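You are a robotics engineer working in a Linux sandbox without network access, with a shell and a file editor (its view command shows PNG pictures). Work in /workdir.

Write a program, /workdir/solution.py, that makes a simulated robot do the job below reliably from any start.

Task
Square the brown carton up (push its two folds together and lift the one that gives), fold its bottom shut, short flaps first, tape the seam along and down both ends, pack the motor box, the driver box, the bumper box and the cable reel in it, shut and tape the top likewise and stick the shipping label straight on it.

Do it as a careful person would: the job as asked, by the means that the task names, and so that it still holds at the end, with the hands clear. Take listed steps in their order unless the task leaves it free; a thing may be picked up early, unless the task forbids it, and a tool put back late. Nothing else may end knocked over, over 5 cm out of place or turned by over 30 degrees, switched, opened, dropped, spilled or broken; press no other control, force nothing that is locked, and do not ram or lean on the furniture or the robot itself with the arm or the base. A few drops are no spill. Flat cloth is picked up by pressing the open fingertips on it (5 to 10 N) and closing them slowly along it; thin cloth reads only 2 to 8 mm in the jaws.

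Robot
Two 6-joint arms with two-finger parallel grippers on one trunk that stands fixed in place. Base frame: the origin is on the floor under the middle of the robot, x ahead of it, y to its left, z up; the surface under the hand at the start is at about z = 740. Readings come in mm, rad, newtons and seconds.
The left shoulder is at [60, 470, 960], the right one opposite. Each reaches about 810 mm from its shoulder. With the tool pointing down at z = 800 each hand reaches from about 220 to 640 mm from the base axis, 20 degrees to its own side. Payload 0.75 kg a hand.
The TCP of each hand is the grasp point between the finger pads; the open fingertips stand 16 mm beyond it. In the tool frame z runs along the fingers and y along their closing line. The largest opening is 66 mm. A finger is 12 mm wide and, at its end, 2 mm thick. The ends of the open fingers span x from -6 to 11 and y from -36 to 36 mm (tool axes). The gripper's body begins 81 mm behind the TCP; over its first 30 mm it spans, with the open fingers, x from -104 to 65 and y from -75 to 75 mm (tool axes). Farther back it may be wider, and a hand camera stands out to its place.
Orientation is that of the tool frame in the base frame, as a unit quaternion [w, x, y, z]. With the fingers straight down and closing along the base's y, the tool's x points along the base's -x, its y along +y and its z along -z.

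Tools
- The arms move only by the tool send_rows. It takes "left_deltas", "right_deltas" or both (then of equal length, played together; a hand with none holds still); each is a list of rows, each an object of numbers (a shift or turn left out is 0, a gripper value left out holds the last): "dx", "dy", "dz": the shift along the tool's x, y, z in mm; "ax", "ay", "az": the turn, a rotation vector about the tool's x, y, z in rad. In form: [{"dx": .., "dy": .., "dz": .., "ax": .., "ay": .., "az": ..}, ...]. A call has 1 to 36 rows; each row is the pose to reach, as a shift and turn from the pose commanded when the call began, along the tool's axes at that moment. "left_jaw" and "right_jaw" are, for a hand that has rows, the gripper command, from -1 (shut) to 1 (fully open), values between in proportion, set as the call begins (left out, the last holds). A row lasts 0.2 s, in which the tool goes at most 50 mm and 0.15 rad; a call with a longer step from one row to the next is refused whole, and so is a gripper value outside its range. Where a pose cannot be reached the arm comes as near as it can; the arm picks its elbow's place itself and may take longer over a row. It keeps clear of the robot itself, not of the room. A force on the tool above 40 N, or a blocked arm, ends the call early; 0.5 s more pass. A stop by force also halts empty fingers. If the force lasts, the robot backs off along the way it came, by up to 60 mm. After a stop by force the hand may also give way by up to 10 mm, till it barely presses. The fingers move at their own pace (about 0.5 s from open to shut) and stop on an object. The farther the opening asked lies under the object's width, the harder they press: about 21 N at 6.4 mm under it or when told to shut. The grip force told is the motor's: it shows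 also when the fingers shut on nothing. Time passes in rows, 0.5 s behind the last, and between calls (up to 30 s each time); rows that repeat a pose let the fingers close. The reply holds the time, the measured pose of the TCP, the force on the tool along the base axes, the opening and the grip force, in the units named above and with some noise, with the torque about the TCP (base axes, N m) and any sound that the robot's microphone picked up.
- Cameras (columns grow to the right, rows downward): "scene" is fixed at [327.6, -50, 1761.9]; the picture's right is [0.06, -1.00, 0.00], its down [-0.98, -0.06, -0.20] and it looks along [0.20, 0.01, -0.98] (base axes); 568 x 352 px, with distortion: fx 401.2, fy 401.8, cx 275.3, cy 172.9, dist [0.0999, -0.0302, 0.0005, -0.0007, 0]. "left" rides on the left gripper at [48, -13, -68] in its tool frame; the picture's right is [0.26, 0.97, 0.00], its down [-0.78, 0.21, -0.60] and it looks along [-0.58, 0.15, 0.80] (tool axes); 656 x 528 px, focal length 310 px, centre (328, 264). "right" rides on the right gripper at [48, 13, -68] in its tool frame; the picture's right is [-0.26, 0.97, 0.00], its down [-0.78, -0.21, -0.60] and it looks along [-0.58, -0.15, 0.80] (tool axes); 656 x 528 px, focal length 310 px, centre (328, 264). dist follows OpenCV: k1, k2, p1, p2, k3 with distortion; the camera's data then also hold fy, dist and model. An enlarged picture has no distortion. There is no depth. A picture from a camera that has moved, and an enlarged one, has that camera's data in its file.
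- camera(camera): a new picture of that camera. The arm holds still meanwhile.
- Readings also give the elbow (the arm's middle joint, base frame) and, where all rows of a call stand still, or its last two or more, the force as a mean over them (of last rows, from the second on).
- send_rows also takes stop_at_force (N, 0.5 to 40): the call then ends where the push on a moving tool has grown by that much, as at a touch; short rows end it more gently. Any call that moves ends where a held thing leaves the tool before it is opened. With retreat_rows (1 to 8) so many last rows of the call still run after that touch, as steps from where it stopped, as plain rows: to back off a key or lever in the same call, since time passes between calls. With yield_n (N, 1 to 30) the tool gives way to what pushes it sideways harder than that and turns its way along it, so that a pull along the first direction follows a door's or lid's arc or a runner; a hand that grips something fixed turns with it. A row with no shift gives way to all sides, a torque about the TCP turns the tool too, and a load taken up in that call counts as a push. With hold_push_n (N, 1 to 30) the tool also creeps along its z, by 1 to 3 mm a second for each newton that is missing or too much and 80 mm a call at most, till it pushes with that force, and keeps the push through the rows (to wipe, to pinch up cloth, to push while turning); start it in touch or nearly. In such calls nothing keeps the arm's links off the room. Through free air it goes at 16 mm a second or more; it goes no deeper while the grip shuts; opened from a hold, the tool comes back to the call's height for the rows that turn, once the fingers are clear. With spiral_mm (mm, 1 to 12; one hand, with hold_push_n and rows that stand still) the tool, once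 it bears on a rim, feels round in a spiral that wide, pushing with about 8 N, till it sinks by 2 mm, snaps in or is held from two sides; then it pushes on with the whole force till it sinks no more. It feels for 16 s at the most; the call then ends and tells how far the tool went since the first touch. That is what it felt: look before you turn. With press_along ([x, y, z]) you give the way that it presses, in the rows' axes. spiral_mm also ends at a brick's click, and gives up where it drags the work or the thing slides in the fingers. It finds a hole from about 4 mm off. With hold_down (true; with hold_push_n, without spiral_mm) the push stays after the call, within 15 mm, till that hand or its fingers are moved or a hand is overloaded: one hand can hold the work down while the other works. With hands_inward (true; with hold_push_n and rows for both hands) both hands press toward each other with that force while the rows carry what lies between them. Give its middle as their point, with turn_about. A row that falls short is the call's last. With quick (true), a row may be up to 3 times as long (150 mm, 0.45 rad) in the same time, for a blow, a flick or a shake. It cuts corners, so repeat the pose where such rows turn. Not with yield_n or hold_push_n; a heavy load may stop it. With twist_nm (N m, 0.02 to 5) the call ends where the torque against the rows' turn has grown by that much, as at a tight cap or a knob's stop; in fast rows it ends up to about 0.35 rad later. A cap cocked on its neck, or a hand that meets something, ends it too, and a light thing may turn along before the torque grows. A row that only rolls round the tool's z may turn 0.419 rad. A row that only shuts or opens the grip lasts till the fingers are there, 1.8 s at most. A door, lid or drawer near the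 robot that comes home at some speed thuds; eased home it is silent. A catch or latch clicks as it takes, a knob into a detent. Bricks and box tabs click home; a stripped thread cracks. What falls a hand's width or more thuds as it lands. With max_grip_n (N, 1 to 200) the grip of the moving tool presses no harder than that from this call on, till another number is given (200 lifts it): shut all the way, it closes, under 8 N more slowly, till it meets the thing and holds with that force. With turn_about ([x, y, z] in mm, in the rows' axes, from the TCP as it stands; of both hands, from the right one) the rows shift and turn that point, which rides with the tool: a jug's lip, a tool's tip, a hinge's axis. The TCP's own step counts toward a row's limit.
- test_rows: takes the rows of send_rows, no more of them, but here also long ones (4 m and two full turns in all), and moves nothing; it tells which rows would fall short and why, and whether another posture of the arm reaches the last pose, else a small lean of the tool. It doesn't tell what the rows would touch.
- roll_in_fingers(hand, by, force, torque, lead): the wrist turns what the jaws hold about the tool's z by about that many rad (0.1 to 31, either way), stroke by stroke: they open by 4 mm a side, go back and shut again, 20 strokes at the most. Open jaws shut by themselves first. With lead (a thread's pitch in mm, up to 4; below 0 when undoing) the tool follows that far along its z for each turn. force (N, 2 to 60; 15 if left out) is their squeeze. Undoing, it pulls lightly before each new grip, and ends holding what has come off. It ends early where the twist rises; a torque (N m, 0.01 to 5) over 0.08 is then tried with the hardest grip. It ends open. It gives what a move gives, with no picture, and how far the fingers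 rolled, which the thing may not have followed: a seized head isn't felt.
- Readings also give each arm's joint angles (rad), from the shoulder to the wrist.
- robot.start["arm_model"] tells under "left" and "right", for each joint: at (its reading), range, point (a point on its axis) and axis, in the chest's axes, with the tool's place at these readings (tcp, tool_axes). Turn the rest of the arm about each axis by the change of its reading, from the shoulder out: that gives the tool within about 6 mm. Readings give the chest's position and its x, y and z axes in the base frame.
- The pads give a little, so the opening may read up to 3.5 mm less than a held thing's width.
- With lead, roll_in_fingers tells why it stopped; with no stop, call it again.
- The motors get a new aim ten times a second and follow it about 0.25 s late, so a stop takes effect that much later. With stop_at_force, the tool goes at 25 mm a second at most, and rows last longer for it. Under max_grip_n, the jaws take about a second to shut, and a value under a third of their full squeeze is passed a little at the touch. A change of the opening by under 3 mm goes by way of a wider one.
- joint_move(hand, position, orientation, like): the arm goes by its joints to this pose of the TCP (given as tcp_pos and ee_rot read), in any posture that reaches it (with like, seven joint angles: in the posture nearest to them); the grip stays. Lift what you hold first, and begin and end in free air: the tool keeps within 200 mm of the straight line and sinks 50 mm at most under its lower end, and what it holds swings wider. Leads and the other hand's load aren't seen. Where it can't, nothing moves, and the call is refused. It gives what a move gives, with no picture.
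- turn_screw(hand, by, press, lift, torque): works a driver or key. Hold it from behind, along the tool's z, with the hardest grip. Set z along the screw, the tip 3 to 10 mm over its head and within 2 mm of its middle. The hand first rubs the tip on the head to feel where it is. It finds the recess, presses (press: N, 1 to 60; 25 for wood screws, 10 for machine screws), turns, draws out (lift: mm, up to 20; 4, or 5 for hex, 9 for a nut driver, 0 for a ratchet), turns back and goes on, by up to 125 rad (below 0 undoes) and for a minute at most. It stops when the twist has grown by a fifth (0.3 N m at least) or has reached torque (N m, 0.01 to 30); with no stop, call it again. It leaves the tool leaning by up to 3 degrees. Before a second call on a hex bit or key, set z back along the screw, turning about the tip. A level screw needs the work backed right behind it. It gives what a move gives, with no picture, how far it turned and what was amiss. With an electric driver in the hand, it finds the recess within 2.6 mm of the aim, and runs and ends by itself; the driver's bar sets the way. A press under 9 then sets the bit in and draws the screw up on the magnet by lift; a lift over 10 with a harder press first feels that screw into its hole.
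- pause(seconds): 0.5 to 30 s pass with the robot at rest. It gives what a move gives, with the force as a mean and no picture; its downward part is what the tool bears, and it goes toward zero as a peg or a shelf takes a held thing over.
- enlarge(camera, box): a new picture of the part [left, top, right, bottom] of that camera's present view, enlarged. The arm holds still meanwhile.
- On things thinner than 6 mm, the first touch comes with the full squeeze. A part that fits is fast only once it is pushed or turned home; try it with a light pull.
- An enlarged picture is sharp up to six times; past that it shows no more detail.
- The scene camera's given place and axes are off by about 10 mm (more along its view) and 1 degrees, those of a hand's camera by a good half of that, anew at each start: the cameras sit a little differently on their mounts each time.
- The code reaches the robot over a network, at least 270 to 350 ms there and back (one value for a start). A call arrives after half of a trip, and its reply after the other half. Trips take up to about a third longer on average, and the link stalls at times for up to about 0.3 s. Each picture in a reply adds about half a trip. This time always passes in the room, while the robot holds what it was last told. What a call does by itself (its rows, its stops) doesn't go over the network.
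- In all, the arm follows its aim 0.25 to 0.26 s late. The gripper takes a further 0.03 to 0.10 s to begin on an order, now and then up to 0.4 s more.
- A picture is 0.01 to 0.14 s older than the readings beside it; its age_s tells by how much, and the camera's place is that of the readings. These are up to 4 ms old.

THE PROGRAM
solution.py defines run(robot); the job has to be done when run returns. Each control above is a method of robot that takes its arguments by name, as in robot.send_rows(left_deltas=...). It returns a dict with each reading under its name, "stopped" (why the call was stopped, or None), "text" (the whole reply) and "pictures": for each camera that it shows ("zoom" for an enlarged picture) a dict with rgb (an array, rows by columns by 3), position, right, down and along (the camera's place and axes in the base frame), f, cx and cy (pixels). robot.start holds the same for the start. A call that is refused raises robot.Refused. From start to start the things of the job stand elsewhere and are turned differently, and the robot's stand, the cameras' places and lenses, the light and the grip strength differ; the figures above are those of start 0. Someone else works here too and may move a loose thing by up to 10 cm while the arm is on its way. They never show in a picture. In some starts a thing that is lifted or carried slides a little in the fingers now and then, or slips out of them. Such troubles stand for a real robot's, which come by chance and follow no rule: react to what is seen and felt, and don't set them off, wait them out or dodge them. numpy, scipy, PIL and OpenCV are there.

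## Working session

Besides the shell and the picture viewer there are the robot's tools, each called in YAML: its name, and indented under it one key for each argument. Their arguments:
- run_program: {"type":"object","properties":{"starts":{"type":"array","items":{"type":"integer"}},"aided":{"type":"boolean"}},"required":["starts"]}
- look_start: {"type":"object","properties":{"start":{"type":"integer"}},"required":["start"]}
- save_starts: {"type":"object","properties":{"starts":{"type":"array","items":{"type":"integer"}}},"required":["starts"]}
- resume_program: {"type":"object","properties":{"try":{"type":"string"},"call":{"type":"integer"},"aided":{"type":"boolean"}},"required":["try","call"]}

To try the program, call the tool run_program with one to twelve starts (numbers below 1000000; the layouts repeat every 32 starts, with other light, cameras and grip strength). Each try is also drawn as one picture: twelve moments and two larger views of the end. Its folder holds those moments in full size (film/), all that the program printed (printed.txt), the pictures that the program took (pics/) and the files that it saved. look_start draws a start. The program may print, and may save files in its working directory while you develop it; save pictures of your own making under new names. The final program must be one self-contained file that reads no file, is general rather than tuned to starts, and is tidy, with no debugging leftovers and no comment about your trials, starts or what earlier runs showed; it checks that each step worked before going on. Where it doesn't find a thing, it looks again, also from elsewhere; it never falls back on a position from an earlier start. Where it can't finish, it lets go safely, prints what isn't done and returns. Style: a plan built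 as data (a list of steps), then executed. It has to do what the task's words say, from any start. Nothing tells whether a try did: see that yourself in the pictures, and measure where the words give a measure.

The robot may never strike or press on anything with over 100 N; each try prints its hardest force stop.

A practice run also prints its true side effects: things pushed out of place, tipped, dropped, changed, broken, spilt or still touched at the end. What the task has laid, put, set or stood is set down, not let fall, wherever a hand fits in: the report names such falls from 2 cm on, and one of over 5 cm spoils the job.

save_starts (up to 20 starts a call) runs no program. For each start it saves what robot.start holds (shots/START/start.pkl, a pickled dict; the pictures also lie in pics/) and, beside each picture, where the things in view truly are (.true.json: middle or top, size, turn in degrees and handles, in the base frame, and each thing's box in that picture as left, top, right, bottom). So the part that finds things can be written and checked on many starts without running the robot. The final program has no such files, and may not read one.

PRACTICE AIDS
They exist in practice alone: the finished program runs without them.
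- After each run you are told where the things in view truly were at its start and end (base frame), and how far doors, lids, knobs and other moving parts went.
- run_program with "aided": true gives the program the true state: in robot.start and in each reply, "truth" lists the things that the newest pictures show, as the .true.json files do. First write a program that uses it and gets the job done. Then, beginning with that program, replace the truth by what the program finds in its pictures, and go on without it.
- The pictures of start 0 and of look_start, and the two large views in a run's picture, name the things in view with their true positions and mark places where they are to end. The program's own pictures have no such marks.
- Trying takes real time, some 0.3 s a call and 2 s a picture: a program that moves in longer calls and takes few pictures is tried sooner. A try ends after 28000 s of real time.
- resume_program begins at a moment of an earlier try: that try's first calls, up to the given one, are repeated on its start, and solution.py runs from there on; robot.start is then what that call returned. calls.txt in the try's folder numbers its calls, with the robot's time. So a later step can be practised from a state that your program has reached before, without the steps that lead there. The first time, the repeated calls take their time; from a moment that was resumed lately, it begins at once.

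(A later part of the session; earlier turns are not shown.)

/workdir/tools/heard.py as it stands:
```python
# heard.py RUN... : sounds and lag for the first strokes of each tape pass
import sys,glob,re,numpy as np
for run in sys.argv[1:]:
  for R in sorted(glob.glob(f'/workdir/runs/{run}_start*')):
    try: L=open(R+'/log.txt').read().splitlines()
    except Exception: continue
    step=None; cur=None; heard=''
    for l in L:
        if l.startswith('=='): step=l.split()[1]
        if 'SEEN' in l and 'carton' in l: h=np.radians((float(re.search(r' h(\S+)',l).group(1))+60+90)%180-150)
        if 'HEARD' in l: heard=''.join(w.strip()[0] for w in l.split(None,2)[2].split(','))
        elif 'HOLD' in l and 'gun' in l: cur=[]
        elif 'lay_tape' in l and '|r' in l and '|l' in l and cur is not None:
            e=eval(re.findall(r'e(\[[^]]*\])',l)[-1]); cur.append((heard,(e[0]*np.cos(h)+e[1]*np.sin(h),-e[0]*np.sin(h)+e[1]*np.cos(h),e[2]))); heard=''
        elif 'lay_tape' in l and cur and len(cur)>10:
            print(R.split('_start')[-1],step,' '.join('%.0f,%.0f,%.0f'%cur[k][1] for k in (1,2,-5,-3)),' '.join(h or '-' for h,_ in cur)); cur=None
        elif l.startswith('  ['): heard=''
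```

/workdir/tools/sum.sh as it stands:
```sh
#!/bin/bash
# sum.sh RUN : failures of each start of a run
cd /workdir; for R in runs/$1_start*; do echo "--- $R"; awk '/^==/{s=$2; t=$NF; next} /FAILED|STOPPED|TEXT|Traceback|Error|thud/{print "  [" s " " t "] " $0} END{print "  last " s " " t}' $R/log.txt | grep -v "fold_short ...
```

run_program:
  starts: [130,34,254,230,231,233,236,238,239,243,247,252]
  aided: true

```text
start 130: the program ran to its end; ended at 1144 s after 473 calls; force stops 0; side effects: none; picture: runs/087_start130/film.png
truly, at the start (base frame, mm): brown carton middle [411.0, -223.0, 742.0], turned -61.0 degrees; motor box middle [413.0, 206.0, 759.0], turned -50.0 degrees; brown carton inside top [374.0, -244.0, 818.0], turned -61.0 degrees; driver box middle [300.0, 109.0, 751.0], turned -112.0 degrees; bumper box middle [439.0, 39.0, 756.0], turned 113.0 degrees; cable reel middle [584.0, 179.0, 757.0], turned -144.0 degrees; shipping label middle [548.0, 19.0, 815.0], turned -91.0 degrees; label feeder middle [574.0, 19.0, 777.0], turned -91.0 degrees; brown carton left bottom flap middle [322.0, -233.0, 748.0], turned to 0.0 degrees (shut 90.0, open 0.0); brown carton left wall middle [393.0, -193.0, 748.0], turned to 2.0 degrees (shut 90.0, open 0.0); brown carton front bottom flap middle [335.0, -265.0, 742.0], turned to 0.0 degrees (shut 90.0, open 0.0); brown carton left top flap middle [465.0, -152.0, 748.0], turned to 0.0 degrees (shut 90.0, open 0.0); brown carton front top flap middle [486.0, -181.0, 742.0], turned to 0.0 degrees (shut 90.0, open 0.0); brown carton back bottom flap middle [409.0, -396.0, 751.0], turned to 0.0 degrees (shut 90.0, open 0.0); brown carton back wall middle [484.0, -354.0,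 751.0], turned to 178.0 degrees (shut 90.0, open 0.0); brown carton back top flap middle [559.0, -312.0, 751.0], turned to 0.0 degrees (shut 90.0, open 0.0)
truly, at the end (base frame, mm): brown carton middle [393.0, -222.0, 790.0], turned 142.0 degrees; shipping label middle [424.0, -181.0, 840.0], turned -127.0 degrees; red tape gun middle [525.0, -560.0, 769.0], turned 0.0 degrees
truly, parts that move: brown carton left bottom flap turns from 90 (shut) to 0 (open) degrees: 0 at the start, 0 to 150 on the way, 89.7 at the end; brown carton left wall turns from 90 (shut) to 0 (open) degrees: 2 at the start, 2 to 135 on the way, 87.8 at the end; brown carton front bottom flap turns from 90 (shut) to 0 (open) degrees: 0 at the start, -0.1 to 90.3 on the way, 90 at the end; brown carton left top flap turns from 90 (shut) to 0 (open) degrees: 0 at the start, -0.5 to 149.9 on the way, 89.9 at the end; brown carton front top flap turns from 90 (shut) to 0 (open) degrees: 0 at the start, -2.3 to 90.3 on the way, 90.2 at the end; brown carton back bottom flap turns from 90 (shut) to 0 (open) degrees: 0 at the start, -3.8 to 90.4 on the way, 90 at the end; brown carton back wall turns from 90 (shut) to 0 (open) degrees: 178 at the start, 45 to 178 on the way, 92.2 at the end; brown carton back top flap turns from 90 (shut) to 0 (open) degrees: 0 at the start, -0.3 to 90.3 on the way, 90.2 at the end

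start 34: the program ran to its end; ended at 1053 s after 417 calls; force stops 0; side effects: none; picture: runs/087_start34/film.png
truly, at the start (base frame, mm): brown carton middle [411.0, -223.0, 742.0], turned -61.0 degrees; motor box middle [413.0, 206.0, 759.0], turned -50.0 degrees; brown carton inside top [374.0, -244.0, 818.0], turned -61.0 degrees; driver box middle [300.0, 109.0, 751.0], turned -112.0 degrees; bumper box middle [439.0, 39.0, 756.0], turned 113.0 degrees; cable reel middle [584.0, 179.0, 757.0], turned -144.0 degrees; shipping label middle [548.0, 19.0, 815.0], turned -91.0 degrees; brown carton left wall middle [393.0, -193.0, 748.0], turned to 2.0 degrees (shut 90.0, open 0.0); brown carton left bottom flap middle [322.0, -233.0, 748.0], turned to 0.0 degrees (shut 90.0, open 0.0); brown carton front bottom flap middle [335.0, -265.0, 742.0], turned to 0.0 degrees (shut 90.0, open 0.0); brown carton left top flap middle [465.0, -152.0, 748.0], turned to 0.0 degrees (shut 90.0, open 0.0); brown carton front top flap middle [486.0, -181.0, 742.0], turned to 0.0 degrees (shut 90.0, open 0.0); brown carton back wall middle [484.0, -354.0, 751.0], turned to 178.0 degrees (shut 90.0, open 0.0); brown carton back bottom flap middle [409.0, -396.0, 751.0], turned to 0.0 degrees (shut 90.0, open 0.0); brown carton back top flap middle [559.0, -312.0, 751.0], turned to 0.0 degrees (shut 90.0, open 0.0); label feeder middle [574.0, 19.0, 777.0], turned -91.0 degrees
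truly, at the end (base frame, mm): brown carton middle [394.0, -215.0, 790.0], turned 141.0 degrees; shipping label middle [424.0, -173.0, 840.0], turned -128.0 degrees; red tape gun middle [537.0, -558.0, 769.0], turned 0.0 degrees
truly, parts that move: brown carton left wall turns from 90 (shut) to 0 (open) degrees: 2 at the start, 2 to 135 on the way, 87.4 at the end; brown carton left bottom flap turns from 90 (shut) to 0 (open) degrees: 0 at the start, 0 to 150.1 on the way, 89.7 at the end; brown carton front bottom flap turns from 90 (shut) to 0 (open) degrees: 0 at the start, -0.1 to 90.3 on the way, 90 at the end; brown carton left top flap turns from 90 (shut) to 0 (open) degrees: 0 at the start, 0 to 149.5 on the way, 89.9 at the end; brown carton front top flap turns from 90 (shut) to 0 (open) degrees: 0 at the start, 0 to 90.3 on the way, 90.2 at the end; brown carton back wall turns from 90 (shut) to 0 (open) degrees: 178 at the start, 45 to 178 on the way, 92.6 at the end; brown carton back bottom flap turns from 90 (shut) to 0 (open) degrees: 0 at the start, -3.6 to 90.4 on the way, 90 at the end; brown carton back top flap turns from 90 (shut) to 0 (open) degrees: 0 at the start, -0.2 to 90.3 on the way, 90.2 at the end

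start 254: the program ran to its end; ended at 1106 s after 452 calls; force stops 0; side effects: none; picture: runs/087_start254/film.png
truly, at the start (base frame, mm): brown carton middle [439.0, -220.0, 742.0], turned -115.0 degrees; motor box middle [332.0, 109.0, 759.0], turned 68.0 degrees; brown carton inside top [401.0, -203.0, 818.0], turned -115.0 degrees; driver box middle [399.0, 235.0, 751.0], turned -21.0 degrees; bumper box middle [520.0, -25.0, 756.0], turned 12.0 degrees; cable reel middle [398.0, -20.0, 757.0], turned -132.0 degrees; shipping label middle [534.0, 116.0, 815.0], turned -76.0 degrees; brown carton front top flap middle [517.0, -257.0, 742.0], turned to 0.0 degrees (shut 90.0, open 0.0); brown carton left top flap middle [528.0, -223.0, 748.0], turned to 0.0 degrees (shut 90.0, open 0.0); brown carton back top flap middle [454.0, -393.0, 751.0], turned to 0.0 degrees (shut 90.0, open 0.0); brown carton left wall middle [454.0, -189.0, 748.0], turned to 2.0 degrees (shut 90.0, open 0.0); brown carton back wall middle [376.0, -356.0, 751.0], turned to 178.0 degrees (shut 90.0, open 0.0); brown carton front bottom flap middle [360.0, -184.0, 742.0], turned to 0.0 degrees (shut 90.0, open 0.0); brown carton left bottom flap middle [379.0, -154.0, 748.0], turned to 0.0 degrees (shut 90.0, open 0.0); brown carton back bottom flap middle [297.0, -320.0, 751.0], turned to 0.0 degrees (shut 90.0, open 0.0); label feeder middle [559.0, 122.0, 777.0], turned -76.0 degrees
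truly, at the end (base frame, mm): brown carton middle [396.0, -166.0, 790.0], turned 136.0 degrees; shipping label middle [429.0, -127.0, 840.0], turned -135.0 degrees; red tape gun middle [505.0, -570.0, 769.0], turned 3.0 degrees
truly, parts that move: brown carton front top flap turns from 90 (shut) to 0 (open) degrees: 0 at the start, -1.7 to 90.4 on the way, 90.3 at the end; brown carton left top flap turns from 90 (shut) to 0 (open) degrees: 0 at the start, -0.8 to 152.9 on the way, 92.2 at the end; brown carton back top flap turns from 90 (shut) to 0 (open) degrees: 0 at the start, -0.4 to 90.4 on the way, 90.2 at the end; brown carton left wall turns from 90 (shut) to 0 (open) degrees: 2 at the start, 2 to 135 on the way, 87.6 at the end; brown carton back wall turns from 90 (shut) to 0 (open) degrees: 178 at the start, 45 to 178 on the way, 92.4 at the end; brown carton front bottom flap turns from 90 (shut) to 0 (open) degrees: 0 at the start, -0.1 to 90.4 on the way, 90 at the end; brown carton left bottom flap turns from 90 (shut) to 0 (open) degrees: 0 at the start, 0 to 155.1 on the way, 90.2 at the end; brown carton back bottom flap turns from 90 (shut) to 0 (open) degrees: 0 at the start, -4.5 to 90.4 on the way, 90 at the end

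start 230: the program ran to its end; ended at 1172 s after 460 calls; force stops 0; side effects: none; picture: runs/087_start230/film.png
truly, at the start (base frame, mm): brown carton middle [392.0, -237.0, 742.0], turned -98.0 degrees; motor box middle [355.0, -3.0, 759.0], turned 9.0 degrees; brown carton inside top [350.0, -231.0, 818.0], turned -98.0 degrees; driver box middle [383.0, 123.0, 751.0], turned -131.0 degrees; bumper box middle [607.0, -77.0, 756.0], turned -29.0 degrees; cable reel middle [438.0, -67.0, 757.0], turned 155.0 degrees; shipping label middle [499.0, 78.0, 815.0], turned -87.0 degrees; brown carton back wall middle [372.0, -385.0, 751.0], turned to 178.0 degrees (shut 90.0, open 0.0); brown carton back top flap middle [458.0, -397.0, 751.0], turned to 0.0 degrees (shut 90.0, open 0.0); brown carton back bottom flap middle [287.0, -374.0, 751.0], turned to 0.0 degrees (shut 90.0, open 0.0); brown carton front top flap middle [477.0, -248.0, 742.0], turned to 0.0 degrees (shut 90.0, open 0.0); brown carton left wall middle [397.0, -202.0, 748.0], turned to 2.0 degrees (shut 90.0, open 0.0); brown carton front bottom flap middle [306.0, -225.0, 742.0], turned to 0.0 degrees (shut 90.0, open 0.0); brown carton left top flap middle [478.0, -213.0, 748.0], turned to 0.0 degrees (shut 90.0, open 0.0); brown carton left bottom flap middle [315.0, -191.0, 748.0], turned to 0.0 degrees (shut 90.0, open 0.0); label feeder middle [525.0, 79.0, 777.0], turned -87.0 degrees
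truly, at the end (base frame, mm): brown carton middle [400.0, -189.0, 790.0], turned 137.0 degrees; shipping label middle [434.0, -151.0, 840.0], turned -133.0 degrees; red tape gun middle [370.0, -651.0, 769.0], turned 3.0 degrees
truly, parts that move: brown carton back wall turns from 90 (shut) to 0 (open) degrees: 178 at the start, 45 to 178 on the way, 92.5 at the end; brown carton back top flap turns from 90 (shut) to 0 (open) degrees: 0 at the start, -0.2 to 90.4 on the way, 90.2 at the end; brown carton back bottom flap turns from 90 (shut) to 0 (open) degrees: 0 at the start, -3.4 to 90.3 on the way, 90 at the end; brown carton front top flap turns from 90 (shut) to 0 (open) degrees: 0 at the start, -0.5 to 90.4 on the way, 90.3 at the end; brown carton left wall turns from 90 (shut) to 0 (open) degrees: 2 at the start, 2 to 135 on the way, 87.5 at the end; brown carton front bottom flap turns from 90 (shut) to 0 (open) degrees: 0 at the start, -0.3 to 90.3 on the way, 90 at the end; brown carton left top flap turns from 90 (shut) to 0 (open) degrees: 0 at the start, -1 to 151.5 on the way, 91.4 at the end; brown carton left bottom flap turns from 90 (shut) to 0 (open) degrees: 0 at the start, -0.2 to 151 on the way, 89.7 at the end

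start 231: the program ran to its end; ended at 717 s after 314 calls; force stops 6, the hardest at 42 N; side effects: none; picture: runs/087_start231/film.png
truly, at the start (base frame, mm): brown carton middle [379.0, -99.0, 742.0], turned -52.0 degrees; motor box middle [317.0, 98.0, 759.0], turned -18.0 degrees; brown carton inside top [346.0, -125.0, 818.0], turned -52.0 degrees; driver box middle [366.0, 340.0, 751.0], turned -110.0 degrees; bumper box middle [490.0, 86.0, 756.0], turned 65.0 degrees; cable reel middle [452.0, 341.0, 757.0], turned 164.0 degrees; shipping label middle [593.0, 175.0, 815.0], turned -93.0 degrees; brown carton left bottom flap middle [292.0, -122.0, 748.0], turned to 0.0 degrees (shut 90.0, open 0.0); brown carton front bottom flap middle [311.0, -152.0, 742.0], turned to 0.0 degrees (shut 90.0, open 0.0); brown carton left wall middle [357.0, -71.0, 748.0], turned to 2.0 degrees (shut 90.0, open 0.0); brown carton back bottom flap middle [404.0, -270.0, 751.0], turned to 0.0 degrees (shut 90.0, open 0.0); brown carton left top flap middle [422.0, -20.0, 748.0], turned to 0.0 degrees (shut 90.0, open 0.0); brown carton back wall middle [472.0, -217.0, 751.0], turned to 178.0 degrees (shut 90.0, open 0.0); brown carton front top flap middle [447.0, -46.0, 742.0], turned to 0.0 degrees (shut 90.0, open 0.0); brown carton back top flap middle [539.0, -164.0, 751.0], turned to 0.0 degrees (shut 90.0, open 0.0); label feeder middle [619.0, 174.0, 777.0], turned -93.0 degrees
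truly, at the end (base frame, mm): brown carton middle [347.0, -13.0, 791.0], turned 116.0 degrees; motor box middle [453.0, 40.0, 762.0], turned -63.0 degrees; brown carton inside top [416.0, 20.0, 748.0], turned 116.0 degrees; driver box middle [366.0, 340.0, 751.0], turned -110.0 degrees; bumper box middle [461.0, 198.0, 756.0], turned 52.0 degrees; cable reel middle [452.0, 341.0, 757.0], turned 164.0 degrees; shipping label middle [593.0, 175.0, 815.0], turned -93.0 degrees; red tape gun middle [424.0, -506.0, 769.0], turned 13.0 degrees
truly, parts that move: brown carton left bottom flap turns from 90 (shut) to 0 (open) degrees: 0 at the start, 0 to 146 on the way, 89.8 at the end; brown carton front bottom flap turns from 90 (shut) to 0 (open) degrees: 0 at the start, -0.1 to 90.4 on the way, 90.1 at the end; brown carton left wall turns from 90 (shut) to 0 (open) degrees: 2 at the start, 2 to 135 on the way, 88.1 at the end; brown carton back bottom flap turns from 90 (shut) to 0 (open) degrees: 0 at the start, -4.6 to 90.4 on the way, 89.6 at the end; brown carton left top flap turns from 90 (shut) to 0 (open) degrees: 0 at the start, 0 to 0 on the way, -0 at the end; brown carton back wall turns from 90 (shut) to 0 (open) degrees: 178 at the start, 45 to 178 on the way, 91.9 at the end; brown carton front top flap turns from 90 (shut) to 0 (open) degrees: 0 at the start, -0.6 to 4.4 on the way, 0.8 at the end; brown carton back top flap turns from 90 (shut) to 0 (open) degrees: 0 at the start, -2.1 to 6.3 on the way, -1.4 at the end

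start 233: the program ran to its end; ended at 1020 s after 417 calls; force stops 0; side effects: none; picture: runs/087_start233/film.png
truly, at the start (base frame, mm): motor box middle [349.0, 224.0, 759.0], turned 94.0 degrees; brown carton inside top [490.0, -142.0, 818.0], turned -109.0 degrees; driver box middle [342.0, 88.0, 751.0], turned -38.0 degrees; bumper box middle [367.0, -35.0, 756.0], turned -123.0 degrees; cable reel middle [477.0, 56.0, 757.0], turned -6.0 degrees; shipping label middle [567.0, 125.0, 815.0], turned -93.0 degrees; label feeder middle [593.0, 124.0, 777.0], turned -93.0 degrees; brown carton back bottom flap middle [399.0, -269.0, 751.0], turned to 0.0 degrees (shut 90.0, open 0.0); brown carton front bottom flap middle [448.0, -128.0, 742.0], turned to 0.0 degrees (shut 90.0, open 0.0); brown carton left bottom flap middle [463.0, -96.0, 748.0], turned to 0.0 degrees (shut 90.0, open 0.0); brown carton back wall middle [481.0, -298.0, 751.0], turned to 178.0 degrees (shut 90.0, open 0.0); brown carton left wall middle [541.0, -123.0, 748.0], turned to 2.0 degrees (shut 90.0, open 0.0); brown carton back top flap middle [562.0, -326.0, 751.0], turned to 0.0 degrees (shut 90.0, open 0.0); brown carton front top flap middle [611.0, -184.0, 742.0], turned to 0.0 degrees (shut 90.0, open 0.0); brown carton left top flap middle [619.0, -149.0, 748.0], turned to 0.0 degrees (shut 90.0, open 0.0)
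truly, at the end (base frame, mm): brown carton middle [404.0, -172.0, 790.0], turned 135.0 degrees; shipping label middle [440.0, -134.0, 840.0], turned -135.0 degrees; red tape gun middle [497.0, -519.0, 769.0], turned 7.0 degrees
truly, parts that move: brown carton back bottom flap turns from 90 (shut) to 0 (open) degrees: 0 at the start, -3.3 to 90.3 on the way, 90 at the end; brown carton front bottom flap turns from 90 (shut) to 0 (open) degrees: 0 at the start, -0.1 to 90.3 on the way, 90 at the end; brown carton left bottom flap turns from 90 (shut) to 0 (open) degrees: 0 at the start, 0 to 149.6 on the way, 89.7 at the end; brown carton back wall turns from 90 (shut) to 0 (open) degrees: 178 at the start, 45 to 178 on the way, 92 at the end; brown carton left wall turns from 90 (shut) to 0 (open) degrees: 2 at the start, 2 to 135 on the way, 88 at the end; brown carton back top flap turns from 90 (shut) to 0 (open) degrees: 0 at the start, -0.8 to 90.4 on the way, 90.2 at the end; brown carton front top flap turns from 90 (shut) to 0 (open) degrees: 0 at the start, -0.5 to 90.3 on the way, 90.2 at the end; brown carton left top flap turns from 90 (shut) to 0 (open) degrees: 0 at the start, -1 to 150.6 on the way, 89.9 at the end

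start 236: the program ran to its end; ended at 1069 s after 437 calls; force stops 0; side effects: none; picture: runs/087_start236/film.png
truly, at the start (base frame, mm): motor box middle [312.0, 63.0, 759.0], turned -106.0 degrees; brown carton inside top [402.0, -98.0, 818.0], turned -72.0 degrees; driver box middle [353.0, 188.0, 751.0], turned 63.0 degrees; bumper box middle [520.0, 118.0, 756.0], turned 12.0 degrees; cable reel middle [566.0, 234.0, 757.0], turned -84.0 degrees; shipping label middle [630.0, 99.0, 815.0], turned -105.0 degrees; brown carton left bottom flap middle [353.0, -77.0, 748.0], turned to 0.0 degrees (shut 90.0, open 0.0); brown carton front bottom flap middle [360.0, -112.0, 742.0], turned to 0.0 degrees (shut 90.0, open 0.0); brown carton left wall middle [431.0, -52.0, 748.0], turned to 2.0 degrees (shut 90.0, open 0.0); brown carton back bottom flap middle [406.0, -255.0, 751.0], turned to 0.0 degrees (shut 90.0, open 0.0); brown carton back wall middle [489.0, -228.0, 751.0], turned to 178.0 degrees (shut 90.0, open 0.0); brown carton left top flap middle [510.0, -27.0, 748.0], turned to 0.0 degrees (shut 90.0, open 0.0); brown carton front top flap middle [524.0, -59.0, 742.0], turned to 0.0 degrees (shut 90.0, open 0.0); brown carton back top flap middle [571.0, -201.0, 751.0], turned to 0.0 degrees (shut 90.0, open 0.0)
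truly, at the end (base frame, mm): brown carton middle [395.0, -182.0, 790.0], turned 138.0 degrees; shipping label middle [425.0, -145.0, 840.0], turned -132.0 degrees; red tape gun middle [492.0, -530.0, 769.0], turned 11.0 degrees
truly, parts that move: brown carton left bottom flap turns from 90 (shut) to 0 (open) degrees: 0 at the start, 0 to 151.2 on the way, 89.7 at the end; brown carton front bottom flap turns from 90 (shut) to 0 (open) degrees: 0 at the start, -0.1 to 90.4 on the way, 90 at the end; brown carton left wall turns from 90 (shut) to 0 (open) degrees: 2 at the start, 2 to 135 on the way, 87.4 at the end; brown carton back bottom flap turns from 90 (shut) to 0 (open) degrees: 0 at the start, -3 to 90.3 on the way, 90 at the end; brown carton back wall turns from 90 (shut) to 0 (open) degrees: 178 at the start, 45 to 178 on the way, 92.6 at the end; brown carton left top flap turns from 90 (shut) to 0 (open) degrees: 0 at the start, -0.7 to 146.5 on the way, 89.9 at the end; brown carton front top flap turns from 90 (shut) to 0 (open) degrees: 0 at the start, -0.4 to 90.3 on the way, 90.2 at the end; brown carton back top flap turns from 90 (shut) to 0 (open) degrees: 0 at the start, -1.3 to 90.3 on the way, 90.2 at the end

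start 238: the program ran to its end; ended at 1105 s after 440 calls; force stops 0; side effects: none; picture: runs/087_start238/film.png
truly, at the start (base frame, mm): brown carton middle [470.0, -175.0, 742.0], turned -90.0 degrees; motor box middle [347.0, -10.0, 759.0], turned -155.0 degrees; brown carton inside top [428.0, -175.0, 818.0], turned -90.0 degrees; driver box middle [388.0, 90.0, 751.0], turned 76.0 degrees; bumper box middle [470.0, 20.0, 756.0], turned -94.0 degrees; cable reel middle [310.0, 91.0, 757.0], turned -93.0 degrees; shipping label middle [600.0, 50.0, 815.0], turned -90.0 degrees; brown carton front bottom flap middle [384.0, -175.0, 742.0], turned to 0.0 degrees (shut 90.0, open 0.0); brown carton left bottom flap middle [388.0, -140.0, 748.0], turned to 0.0 degrees (shut 90.0, open 0.0); brown carton back bottom flap middle [384.0, -325.0, 751.0], turned to 0.0 degrees (shut 90.0, open 0.0); brown carton left wall middle [470.0, -140.0, 748.0], turned to 2.0 degrees (shut 90.0, open 0.0); brown carton back wall middle [470.0, -325.0, 751.0], turned to 178.0 degrees (shut 90.0, open 0.0); label feeder middle [626.0, 50.0, 777.0], turned -90.0 degrees; brown carton left top flap middle [552.0, -140.0, 748.0], turned to 0.0 degrees (shut 90.0, open 0.0); brown carton front top flap middle [556.0, -175.0, 742.0], turned to 0.0 degrees (shut 90.0, open 0.0); brown carton back top flap middle [556.0, -325.0, 751.0], turned to 0.0 degrees (shut 90.0, open 0.0)
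truly, at the end (base frame, mm): brown carton middle [400.0, -184.0, 790.0], turned 137.0 degrees; shipping label middle [431.0, -145.0, 840.0], turned -133.0 degrees; red tape gun middle [502.0, -561.0, 769.0], turned 5.0 degrees
truly, parts that move: brown carton front bottom flap turns from 90 (shut) to 0 (open) degrees: 0 at the start, -0.1 to 90.3 on the way, 90 at the end; brown carton left bottom flap turns from 90 (shut) to 0 (open) degrees: 0 at the start, 0 to 149.7 on the way, 89.7 at the end; brown carton back bottom flap turns from 90 (shut) to 0 (open) degrees: 0 at the start, -4.9 to 90.3 on the way, 90 at the end; brown carton left wall turns from 90 (shut) to 0 (open) degrees: 2 at the start, 2 to 135 on the way, 87.4 at the end; brown carton back wall turns from 90 (shut) to 0 (open) degrees: 178 at the start, 45 to 178 on the way, 92.6 at the end; brown carton left top flap turns from 90 (shut) to 0 (open) degrees: 0 at the start, -0.8 to 151.2 on the way, 89.9 at the end; brown carton front top flap turns from 90 (shut) to 0 (open) degrees: 0 at the start, -0.9 to 90.3 on the way, 90.2 at the end; brown carton back top flap turns from 90 (shut) to 0 (open) degrees: 0 at the start, -2.4 to 90.3 on the way, 90.2 at the end

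start 239: the program ran to its end; ended at 1093 s after 454 calls; force stops 0; side effects: none; picture: runs/087_start239/film.png
truly, at the start (base frame, mm): brown carton middle [448.0, -104.0, 742.0], turned -86.0 degrees; motor box middle [311.0, 61.0, 759.0], turned -105.0 degrees; brown carton inside top [406.0, -107.0, 818.0], turned -86.0 degrees; driver box middle [321.0, 176.0, 751.0], turned -128.0 degrees; bumper box middle [414.0, 88.0, 756.0], turned -96.0 degrees; cable reel middle [441.0, 365.0, 757.0], turned -24.0 degrees; shipping label middle [519.0, 151.0, 815.0], turned -81.0 degrees; brown carton left bottom flap middle [363.0, -75.0, 748.0], turned to 0.0 degrees (shut 90.0, open 0.0); brown carton front bottom flap middle [362.0, -110.0, 742.0], turned to 0.0 degrees (shut 90.0, open 0.0); brown carton back bottom flap middle [374.0, -260.0, 751.0], turned to 0.0 degrees (shut 90.0, open 0.0); brown carton left wall middle [445.0, -69.0, 748.0], turned to 2.0 degrees (shut 90.0, open 0.0); brown carton back wall middle [460.0, -253.0, 751.0], turned to 178.0 degrees (shut 90.0, open 0.0); label feeder middle [545.0, 155.0, 777.0], turned -81.0 degrees; brown carton left top flap middle [528.0, -62.0, 748.0], turned to 0.0 degrees (shut 90.0, open 0.0); brown carton front top flap middle [534.0, -97.0, 742.0], turned to 0.0 degrees (shut 90.0, open 0.0); brown carton back top flap middle [546.0, -247.0, 751.0], turned to 0.0 degrees (shut 90.0, open 0.0)
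truly, at the end (base frame, mm): brown carton middle [404.0, -166.0, 790.0], turned 134.0 degrees; shipping label middle [441.0, -133.0, 840.0], turned -136.0 degrees; red tape gun middle [471.0, -503.0, 769.0], turned 16.0 degrees
truly, parts that move: brown carton left bottom flap turns from 90 (shut) to 0 (open) degrees: 0 at the start, 0 to 151.6 on the way, 89.7 at the end; brown carton front bottom flap turns from 90 (shut) to 0 (open) degrees: 0 at the start, -0.1 to 90.4 on the way, 90 at the end; brown carton back bottom flap turns from 90 (shut) to 0 (open) degrees: 0 at the start, -4.1 to 90.4 on the way, 90 at the end; brown carton left wall turns from 90 (shut) to 0 (open) degrees: 2 at the start, 2 to 135 on the way, 88.2 at the end; brown carton back wall turns from 90 (shut) to 0 (open) degrees: 178 at the start, 45 to 178 on the way, 91.8 at the end; brown carton left top flap turns from 90 (shut) to 0 (open) degrees: 0 at the start, -1.6 to 148.1 on the way, 89.9 at the end; brown carton front top flap turns from 90 (shut) to 0 (open) degrees: 0 at the start, 0 to 90.3 on the way, 90.2 at the end; brown carton back top flap turns from 90 (shut) to 0 (open) degrees: 0 at the start, -0.7 to 90.3 on the way, 90.2 at the end

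start 243: the program ran to its end; ended at 986 s after 384 calls; force stops 0; side effects: none; picture: runs/087_start243/film.png
truly, at the start (base frame, mm): brown carton middle [468.0, -39.0, 742.0], turned -77.0 degrees; motor box middle [535.0, 354.0, 759.0], turned 60.0 degrees; brown carton inside top [427.0, -49.0, 818.0], turned -77.0 degrees; driver box middle [354.0, 260.0, 751.0], turned 123.0 degrees; bumper box middle [444.0, 139.0, 756.0], turned 84.0 degrees; cable reel middle [444.0, 227.0, 757.0], turned 112.0 degrees; shipping label middle [568.0, 186.0, 815.0], turned -110.0 degrees; label feeder middle [593.0, 177.0, 777.0], turned -110.0 degrees; brown carton left bottom flap middle [379.0, -24.0, 748.0], turned to 0.0 degrees (shut 90.0, open 0.0); brown carton front bottom flap middle [384.0, -59.0, 742.0], turned to 0.0 degrees (shut 90.0, open 0.0); brown carton left wall middle [460.0, -5.0, 748.0], turned to 2.0 degrees (shut 90.0, open 0.0); brown carton back bottom flap middle [417.0, -205.0, 751.0], turned to 0.0 degrees (shut 90.0, open 0.0); brown carton left top flap middle [540.0, 13.0, 748.0], turned to 0.0 degrees (shut 90.0, open 0.0); brown carton back wall middle [501.0, -185.0, 751.0], turned to 178.0 degrees (shut 90.0, open 0.0); brown carton front top flap middle [552.0, -20.0, 742.0], turned to 0.0 degrees (shut 90.0, open 0.0)
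truly, at the end (base frame, mm): brown carton middle [390.0, -178.0, 790.0], turned 136.0 degrees; shipping label middle [426.0, -140.0, 840.0], turned -133.0 degrees; red tape gun middle [486.0, -394.0, 769.0], turned 29.0 degrees
truly, parts that move: brown carton left bottom flap turns from 90 (shut) to 0 (open) degrees: 0 at the start, 0 to 149.8 on the way, 89.7 at the end; brown carton front bottom flap turns from 90 (shut) to 0 (open) degrees: 0 at the start, -0.1 to 90.3 on the way, 90 at the end; brown carton left wall turns from 90 (shut) to 0 (open) degrees: 2 at the start, 2 to 135 on the way, 87.6 at the end; brown carton back bottom flap turns from 90 (shut) to 0 (open) degrees: 0 at the start, -3.3 to 90.3 on the way, 90 at the end; brown carton left top flap turns from 90 (shut) to 0 (open) degrees: 0 at the start, -2.8 to 151.7 on the way, 89.9 at the end; brown carton back wall turns from 90 (shut) to 0 (open) degrees: 178 at the start, 45 to 178 on the way, 92.4 at the end; brown carton front top flap turns from 90 (shut) to 0 (open) degrees: 0 at the start, -0.5 to 90.4 on the way, 90.2 at the end; brown carton back top flap turns from 90 (shut) to 0 (open) degrees: 0 at the start, -0.5 to 90.4 on the way, 90.2 at the end

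start 247: the program ran to its end; ended at 1062 s after 427 calls; force stops 0; side effects: none; picture: runs/087_start247/film.png
truly, at the start (base frame, mm): brown carton middle [454.0, -143.0, 742.0], turned -91.0 degrees; motor box middle [385.0, 34.0, 759.0], turned -174.0 degrees; brown carton inside top [412.0, -142.0, 818.0], turned -91.0 degrees; driver box middle [389.0, 139.0, 751.0], turned -62.0 degrees; bumper box middle [515.0, 75.0, 756.0], turned -76.0 degrees; cable reel middle [514.0, 199.0, 757.0], turned 98.0 degrees; shipping label middle [611.0, 164.0, 815.0], turned -99.0 degrees; brown carton left bottom flap middle [372.0, -106.0, 748.0], turned to 0.0 degrees (shut 90.0, open 0.0); brown carton front bottom flap middle [368.0, -141.0, 742.0], turned to 0.0 degrees (shut 90.0, open 0.0); brown carton left wall middle [455.0, -108.0, 748.0], turned to 2.0 degrees (shut 90.0, open 0.0); brown carton back bottom flap middle [365.0, -291.0, 751.0], turned to 0.0 degrees (shut 90.0, open 0.0); brown carton back wall middle [451.0, -293.0, 751.0], turned to 178.0 degrees (shut 90.0, open 0.0); brown carton left top flap middle [537.0, -110.0, 748.0], turned to 0.0 degrees (shut 90.0, open 0.0); brown carton front top flap middle [540.0, -145.0, 742.0], turned to 0.0 degrees (shut 90.0, open 0.0)
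truly, at the end (base frame, mm): brown carton middle [385.0, -174.0, 790.0], turned 135.0 degrees; shipping label middle [420.0, -137.0, 840.0], turned -134.0 degrees; red tape gun middle [488.0, -520.0, 769.0], turned 9.0 degrees
truly, parts that move: brown carton left bottom flap turns from 90 (shut) to 0 (open) degrees: 0 at the start, 0 to 153.1 on the way, 89.7 at the end; brown carton front bottom flap turns from 90 (shut) to 0 (open) degrees: 0 at the start, -0.1 to 90.4 on the way, 90 at the end; brown carton left wall turns from 90 (shut) to 0 (open) degrees: 2 at the start, 2 to 135 on the way, 87.4 at the end; brown carton back bottom flap turns from 90 (shut) to 0 (open) degrees: 0 at the start, -4.1 to 90.4 on the way, 90 at the end; brown carton back wall turns from 90 (shut) to 0 (open) degrees: 178 at the start, 45 to 178 on the way, 92.6 at the end; brown carton left top flap turns from 90 (shut) to 0 (open) degrees: 0 at the start, -0.4 to 150.5 on the way, 90.4 at the end; brown carton front top flap turns from 90 (shut) to 0 (open) degrees: 0 at the start, -0.3 to 90.4 on the way, 90.3 at the end; brown carton back top flap turns from 90 (shut) to 0 (open) degrees: 0 at the start, -0.6 to 90.4 on the way, 90.2 at the end

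start 252: the program ran to its end; ended at 1061 s after 419 calls; force stops 0; side effects: none; picture: runs/087_start252/film.png
truly, at the start (base frame, mm): brown carton middle [470.0, -125.0, 742.0], turned -90.0 degrees; motor box middle [371.0, 107.0, 759.0], turned 176.0 degrees; brown carton inside top [428.0, -125.0, 818.0], turned -90.0 degrees; driver box middle [438.0, 267.0, 751.0], turned -28.0 degrees; bumper box middle [480.0, 108.0, 756.0], turned 7.0 degrees; cable reel middle [342.0, 211.0, 757.0], turned -28.0 degrees; shipping label middle [600.0, 100.0, 815.0], turned -90.0 degrees; brown carton left bottom flap middle [388.0, -90.0, 748.0], turned to 0.0 degrees (shut 90.0, open 0.0); brown carton front bottom flap middle [384.0, -125.0, 742.0], turned to 0.0 degrees (shut 90.0, open 0.0); brown carton back bottom flap middle [384.0, -275.0, 751.0], turned to 0.0 degrees (shut 90.0, open 0.0); brown carton left wall middle [470.0, -90.0, 748.0], turned to 2.0 degrees (shut 90.0, open 0.0); brown carton back wall middle [470.0, -275.0, 751.0], turned to 178.0 degrees (shut 90.0, open 0.0); brown carton left top flap middle [552.0, -90.0, 748.0], turned to 0.0 degrees (shut 90.0, open 0.0); brown carton front top flap middle [556.0, -125.0, 742.0], turned to 0.0 degrees (shut 90.0, open 0.0); brown carton back top flap middle [556.0, -275.0, 751.0], turned to 0.0 degrees (shut 90.0, open 0.0); label feeder middle [626.0, 100.0, 777.0], turned -90.0 degrees
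truly, at the end (base frame, mm): brown carton middle [400.0, -181.0, 790.0], turned 139.0 degrees; shipping label middle [433.0, -142.0, 840.0], turned -131.0 degrees; red tape gun middle [501.0, -513.0, 769.0], turned 6.0 degrees
truly, parts that move: brown carton left bottom flap turns from 90 (shut) to 0 (open) degrees: 0 at the start, 0 to 153.7 on the way, 89.7 at the end; brown carton front bottom flap turns from 90 (shut) to 0 (open) degrees: 0 at the start, -0.1 to 90.4 on the way, 90 at the end; brown carton back bottom flap turns from 90 (shut) to 0 (open) degrees: 0 at the start, -3.6 to 90.4 on the way, 90 at the end; brown carton left wall turns from 90 (shut) to 0 (open) degrees: 2 at the start, 2 to 135 on the way, 87.4 at the end; brown carton back wall turns from 90 (shut) to 0 (open) degrees: 178 at the start, 45 to 178 on the way, 92.6 at the end; brown carton left top flap turns from 90 (shut) to 0 (open) degrees: 0 at the start, -0.1 to 150.7 on the way, 90.6 at the end; brown carton front top flap turns from 90 (shut) to 0 (open) degrees: 0 at the start, 0 to 90.4 on the way, 90.3 at the end; brown carton back top flap turns from 90 (shut) to 0 (open) degrees: 0 at the start, -2.1 to 90.4 on the way, 90.2 at the end
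```

```bash
cd /workdir; tools/sum.sh 087; python3 tools/heard.py 087
```

```text
--- runs/087_start130
  [8 t=372]    STOPPED 170 take_gun:1732 stopped in row 4 (right hand): the held thing left the tool; the commanded pose is now the measured one
  [8 t=372] FAILED a move was stopped: stopped in row 4 (right hand): the held thing left the tool; the commanded pose is now the measured one
  last 22 t=1141
--- runs/087_start230
  [1 t=66]    STOPPED 87 set_down:1406 stopped in row 22 (right hand): the held thing left the tool; the commanded pose is now the measured one
  [1 t=66]    HEARD 87 thud
  [1 t=66] FAILED a move was stopped: stopped in row 22 (right hand): the held thing left the tool; the commanded pose is now the measured one
  [3 t=266] FAILED the fingers have missed the lower flap
  last 22 t=1169
--- runs/087_start231
  [12 t=531] FAILED the fingers have missed the bumper box
  [12 t=558]    STOPPED 238 draw_near:1429 stopped in row 3 (left hand): the force on the tool passed its limit at 40 N (the readings are from after the stop); the comman
  [12 t=558] FAILED a move was stopped: stopped in row 3 (left hand): the force on the tool passed its limit at 40 N (the readings are from after the stop); the commanded
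  [12 t=580]    STOPPED 250 draw_near:1430 stopped in row 4 (left hand): the force on the tool passed its limit at 40 N (the readings are from after the stop); the comman
  [12 t=580] FAILED a move was stopped: stopped in row 4 (left hand): the force on the tool passed its limit at 40 N (the readings are from after the stop); the commanded
  [12 t=603]    STOPPED 262 draw_near:1430 stopped in row 3 (left hand): the force on the tool passed its limit at 40 N (the readings are from after the stop); the comman
  [12 t=603] FAILED a move was stopped: stopped in row 3 (left hand): the force on the tool passed its limit at 40 N (the readings are from after the stop); the commanded
  [12 t=625]    STOPPED 274 draw_near:1430 stopped in row 4 (left hand): the force on the tool passed its limit at 40 N (the readings are from after the stop); the comman
  [12 t=625] FAILED a move was stopped: stopped in row 4 (left hand): the force on the tool passed its limit at 40 N (the readings are from after the stop); the commanded
  [12 t=648]    STOPPED 287 draw_near:1431 stopped in row 2 (left hand): the force on the tool passed its limit at 40 N (the readings are from after the stop); the comman
  [12 t=648] FAILED a move was stopped: stopped in row 2 (left hand): the force on the tool passed its limit at 40 N (the readings are from after the stop); the commanded
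  [12 t=672]    STOPPED 308 draw_near:1430 stopped in row 3 (left hand): the force on the tool passed its limit at 42 N (the readings are from after the stop); the comman
  [12 t=672] FAILED a move was stopped: stopped in row 3 (left hand): the force on the tool passed its limit at 42 N (the readings are from after the stop); the commanded
  last 12 t=672
--- runs/087_start233
  last 22 t=1017
--- runs/087_start236
  [14 t=658]    STOPPED 290 pack:1885 stopped in row 9 (left hand): the held thing left the tool; the commanded pose is now the measured one
  [14 t=658]    HEARD 290 thud
  [14 t=658] FAILED a move was stopped: stopped in row 9 (left hand): the held thing left the tool; the commanded pose is now the measured one
  last 22 t=1065
--- runs/087_start238
  last 22 t=1101
--- runs/087_start239
  [11 t=505] FAILED the fingers have missed the motor box
  [11 t=530]    STOPPED 230 pack:1885 stopped in row 2 (left hand): the held thing left the tool; the commanded pose is now the measured one
  [11 t=530] FAILED a move was stopped: stopped in row 2 (left hand): the held thing left the tool; the commanded pose is now the measured one
  [11 t=560]    STOPPED 252 pack:1885 stopped in row 2 (left hand): the held thing left the tool; the commanded pose is now the measured one
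  [11 t=560] FAILED a move was stopped: stopped in row 2 (left hand): the held thing left the tool; the commanded pose is now the measured one
  last 22 t=1090
--- runs/087_start243
  last 22 t=982
--- runs/087_start247
  [1 t=64] FAILED the fingers have missed the driver box
  last 22 t=1059
--- runs/087_start252
  last 22 t=1057
--- runs/087_start254
  [1 t=75] FAILED the fingers have missed the driver box
  last 22 t=1103
--- runs/087_start34
  last 22 t=1049
130 8 -2,-2,1 -3,-2,-1 0,-3,2 3,-3,-1 - - r r - r rrr r rr r r - r - s
130 18 -1,-3,-1 -6,-1,-3 2,-3,2 2,-5,-0 - r sr r - r rrr r rr - r r r sr s
230 8 -1,-3,-3 -7,-0,-4 5,-2,-0 5,-2,-1 - - r rr - r rr r rr - r - r - s
230 18 -5,-3,2 -7,-2,4 4,-3,1 3,-4,1 - r rsr r - r rr r rr r r - rsr r s
231 8 -3,-2,0 -8,0,-4 3,-4,2 4,-3,-1 - - r r - r rrr r rr r r r r - s
233 8 -5,-4,-13 -8,1,-0 9,-1,1 7,-2,-3 - - r r - r rrr r rr r r r - - s
233 18 -10,-0,-0 -10,1,1 10,1,1 11,-1,-2 - r rsr r - r rr r rr r r r sr - s
236 8 -7,-0,-3 -8,1,-4 7,-1,0 5,-2,-2 - - r r - r rr rr rr - r r - - s
236 18 -11,2,1 -11,2,-2 8,-2,0 7,-3,-2 - r rsr r - - rrr r rr r r r sr - s
238 8 -2,-2,-8 -4,-3,2 1,-3,2 3,-3,-0 - - r r - r rrr r rr r r r r - s
238 18 -2,-3,1 -5,-2,-4 2,-4,3 4,-4,-1 - r sr r - r rrr r rr - r r rsr - s
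239 8 -7,-1,-3 -11,0,-7 5,-1,0 5,-2,-2 - - r r - r rr rr rr - r - r - s
239 18 -8,-1,-0 -10,-1,-3 5,-2,2 5,-1,0 - r rsr r - r rrr r rr r r r sr - s
243 8 -7,-1,-1 -8,1,-6 8,-1,-1 7,-2,-2 - - r rr - r rrr r rr r r r - - s
243 18 -9,0,1 -8,-0,-0 5,-2,1 6,-2,1 - r rsr r - r rr r rr r r r sr - s
247 8 -3,-3,-0 -7,-1,-4 9,-0,1 9,-2,-3 - - rr rr - r rr r rr - r r - - s
247 18 -5,0,1 -9,-1,-2 8,-2,-0 8,-1,1 - r sr r - r rr r rr - r - rsr - s
252 8 -4,-2,-9 -5,-1,5 2,-3,0 4,-3,-2 - - r r - r rrr r rr r r r r - s
252 18 -2,-3,-1 -5,-2,-2 1,-4,1 3,-4,-0 - r srr r - r rrr r rr r r r rsr - s
254 8 -2,-4,-1 -4,-3,-5 4,-3,1 5,-4,-1 - - r rr - r rrr r rr r r r r - s
254 18 -2,-3,2 -6,-1,5 3,-4,0 4,-3,-2 - r sr r - r rrr r rr r r r rsr - s
34 8 -5,-2,-0 -6,-1,-7 9,-2,-0 8,-2,-1 - - rr r - r rr rr r r r - r - s
34 18 -7,1,-3 -8,0,-7 7,0,2 6,-3,-1 - r rsr rr - r rr r rr r r r sr - s
```

```bash
cd /workdir && awk '/^== 11/{p=1} p' runs/087_start231/log.txt | head -64 | cut -c1-170
```

```text
== 11 pack the motor box call 203 t=496
   PIC 64 n=204 scene find_square:1550
   SEEN scene 0.80 brown carton [409,18,790] h-60 [88,90,90,90,90,0,0,0,0]
   PIC 65 n=205 scene pack:1873
   SEEN scene 0.93 motor box [299,260,759] ERR [-5.9,0.7,0.0] yaw -0 tilt 0
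   PIC 66 n=206 scene find_flat:1353
   SEEN scene 0.94 motor box [299,260,759] ERR [-5.9,0.7,0.0] yaw -0 tilt 0
  [207 t=501] pack:1883 |r [249,-580,1080] e[-1.9,0.2,0.1] F[3,-1,1] w0
  [208 t=506] pick:1383 |l [300,262,839] e[-0.8,1.1,-2.7] F[1,-1,2] w66
   PIC 67 n=209 left confirm:1007
   SEEN left 0.99 motor box [299,260,759] ERR [-5.6,1.1,0.0] yaw -0 tilt 0
  [210 t=509] pick:1385 |l [299,263,779] e[-1.6,1.5,-3.0] F[0,-2,2] w66
  [211 t=510] pick:1386 |l [299,263,778] e[-1.9,1.8,-3.6] F[-2,1,5] w51
  [212 t=512] pick:1390 |l [299,263,810] e[-1.9,1.5,-2.4] F[-1,1,-5] w51
  [213 t=516] pack:1885 |l [423,33,966] e[-1.5,-1.2,-3.8] F[0,-1,1] w51
   PIC 68 n=214 scene glimpse:1018
   SEEN scene 0.79 brown carton [409,18,790] h-60 [88,90,90,90,90,0,0,0,0] ERR [-5.3,1.1,-0.0] 0.1deg z[0.0,0.0,1.0] true [88,-99,90,90,-99,0,0,0,1]
   PIC 69 n=215 left check_hold:1029
   HOLD [0.2,-0.7,-3.0] 1.2deg motor box [424,28,947] ERR [-4.7,1.7,1.0] yaw 0 tilt 14
  [216 t=521] put:1397 |l [444,38,794] e[-0.2,-0.9,-1.0] F[-7,8,1] w51
  [217 t=522] put:1401 |l [444,39,794] e[0.1,-0.3,-0.7] F[-4,6,2] w65
  [218 t=525] put:1402 |l [424,32,968] e[-1.1,-0.4,1.0] F[0,0,-3] w65
  [219 t=531] pack:1888 |l [251,579,1079] e[0.7,-0.7,-1.2] F[4,1,3] w65
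   PIC 70 n=220 scene pack:1889
   SEEN scene 0.97 motor box [441,38,775] ERR [-8.5,2.6,13.0] yaw -1 tilt 0
== 12 pack the bumper box call 220 t=531
   PIC 71 n=221 scene find_square:1550
   SEEN scene 0.79 brown carton [409,18,790] h-60 [88,90,90,90,90,0,0,0,0]
   PIC 72 n=222 scene pack:1873
   SEEN scene 0.99 bumper box [379,219,756] ERR [-5.5,0.6,0.0] yaw 0 tilt 0
   PIC 73 n=223 scene find_flat:1353
   SEEN scene 0.99 bumper box [379,219,756] ERR [-5.5,0.6,0.0] yaw 0 tilt 0
  [224 t=535] pack:1883 |r [247,-580,1079] e[-3.3,0.2,-0.8] F[1,0,1] w0
  [225 t=541] pick:1383 |l [375,217,833] e[-2.8,-0.2,-2.9] F[1,-1,2] w65
   PIC 74 n=226 left confirm:1007
   SEEN left 0.83 bumper box [378,219,756] ERR [-5.9,0.7,0.0] yaw 0 tilt 0
  [227 t=544] pick:1385 |l [374,216,773] e[-2.4,-0.7,-2.6] F[1,0,3] w65
  [228 t=546] pick:1386 |l [374,217,773] e[-2.8,-0.4,-3.1] F[1,-1,3] w0
FAILED the fingers have missed the bumper box
  [229 t=547] withdraw:1977 |l [374,217,772] e[-2.7,-0.3,-3.5] F[0,0,2] w25
  [230 t=549] withdraw:1977 |r [247,-580,1079] e[-3.3,0.2,-0.8] F[1,-1,1] w25
  [231 t=551] withdraw:1978 |l [382,224,820] e[-0.4,-0.1,0.4] F[-1,0,-4] w25 |r [249,-582,1124] e[-1.6,-2.1,-1.4] F[-4,1,-4] w25
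  [232 t=556] withdraw:1984 |l [251,580,1079] e[1.0,0.4,-0.6] F[3,2,3] w25
  [233 t=558] withdraw:1984 |r [248,-581,1080] e[-2.2,-1.3,-0.2] F[3,-3,3] w25
== 12 pack the bumper box call 233 t=558
   PIC 75 n=234 scene find_square:1550
   SEEN scene 0.79 brown carton [409,18,790] h-60 [88,90,90,90,90,0,0,0,0]
   PIC 76 n=235 scene pack:1873
   SEEN scene 0.93 bumper box [455,199,756] ERR [-6.1,1.0,0.0] yaw -0 tilt 0
   PIC 77 n=236 scene find_flat:1353
   SEEN scene 0.99 bumper box [455,199,756] ERR [-6.1,1.0,0.0] yaw -0 tilt 0
  [237 t=565] draw_near:1428 |l [461,198,841] e[6.0,-0.9,12.6] F[-1,5,18] w0
   STOPPED 238 draw_near:1429 stopped in row 3 (left hand): the force on the tool passed its limit at 40 N (the readings are from after the stop); the commanded pose is n
  [238 t=567] draw_near:1429 |l [476,198,838] e[0.0,0.0,0.0] F[-1,0,3] w0
FAILED a move was stopped: stopped in row 3 (left hand): the force on the tool passed its limit at 40 N (the readings are from after the stop); the commanded pose is now 
  [239 t=569] withdraw:1977 |l [476,198,838] e[0.1,0.1,-0.0] F[0,0,3] w25
  [240 t=570] withdraw:1977 |r [248,-581,1079] e[-2.2,-1.2,-1.2] F[1,-2,1] w50
  [241 t=572] withdraw:1978 |l [477,199,891] e[2.5,-0.5,7.9] F[0,0,-3] w25 |r [251,-583,1122] e[0.2,-2.9,-2.6] F[-4,1,-4] w50
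  [243 t=578] withdraw:1984 |l [248,579,1079] e[-2.1,-1.0,-1.2] F[4,3,2] w25
  [244 t=580] withdraw:1984 |r [250,-582,1079] e[-0.9,-2.0,-0.5] F[3,-2,3] w50
== 12 pack the bumper box call 244 t=580
   PIC 78 n=245 scene find_square:1550
   SEEN scene 0.78 brown carton [413,18,790] h-62 [88,90,90,90,90,0,0,0,0]
   PIC 79 n=246 scene pack:1873
```

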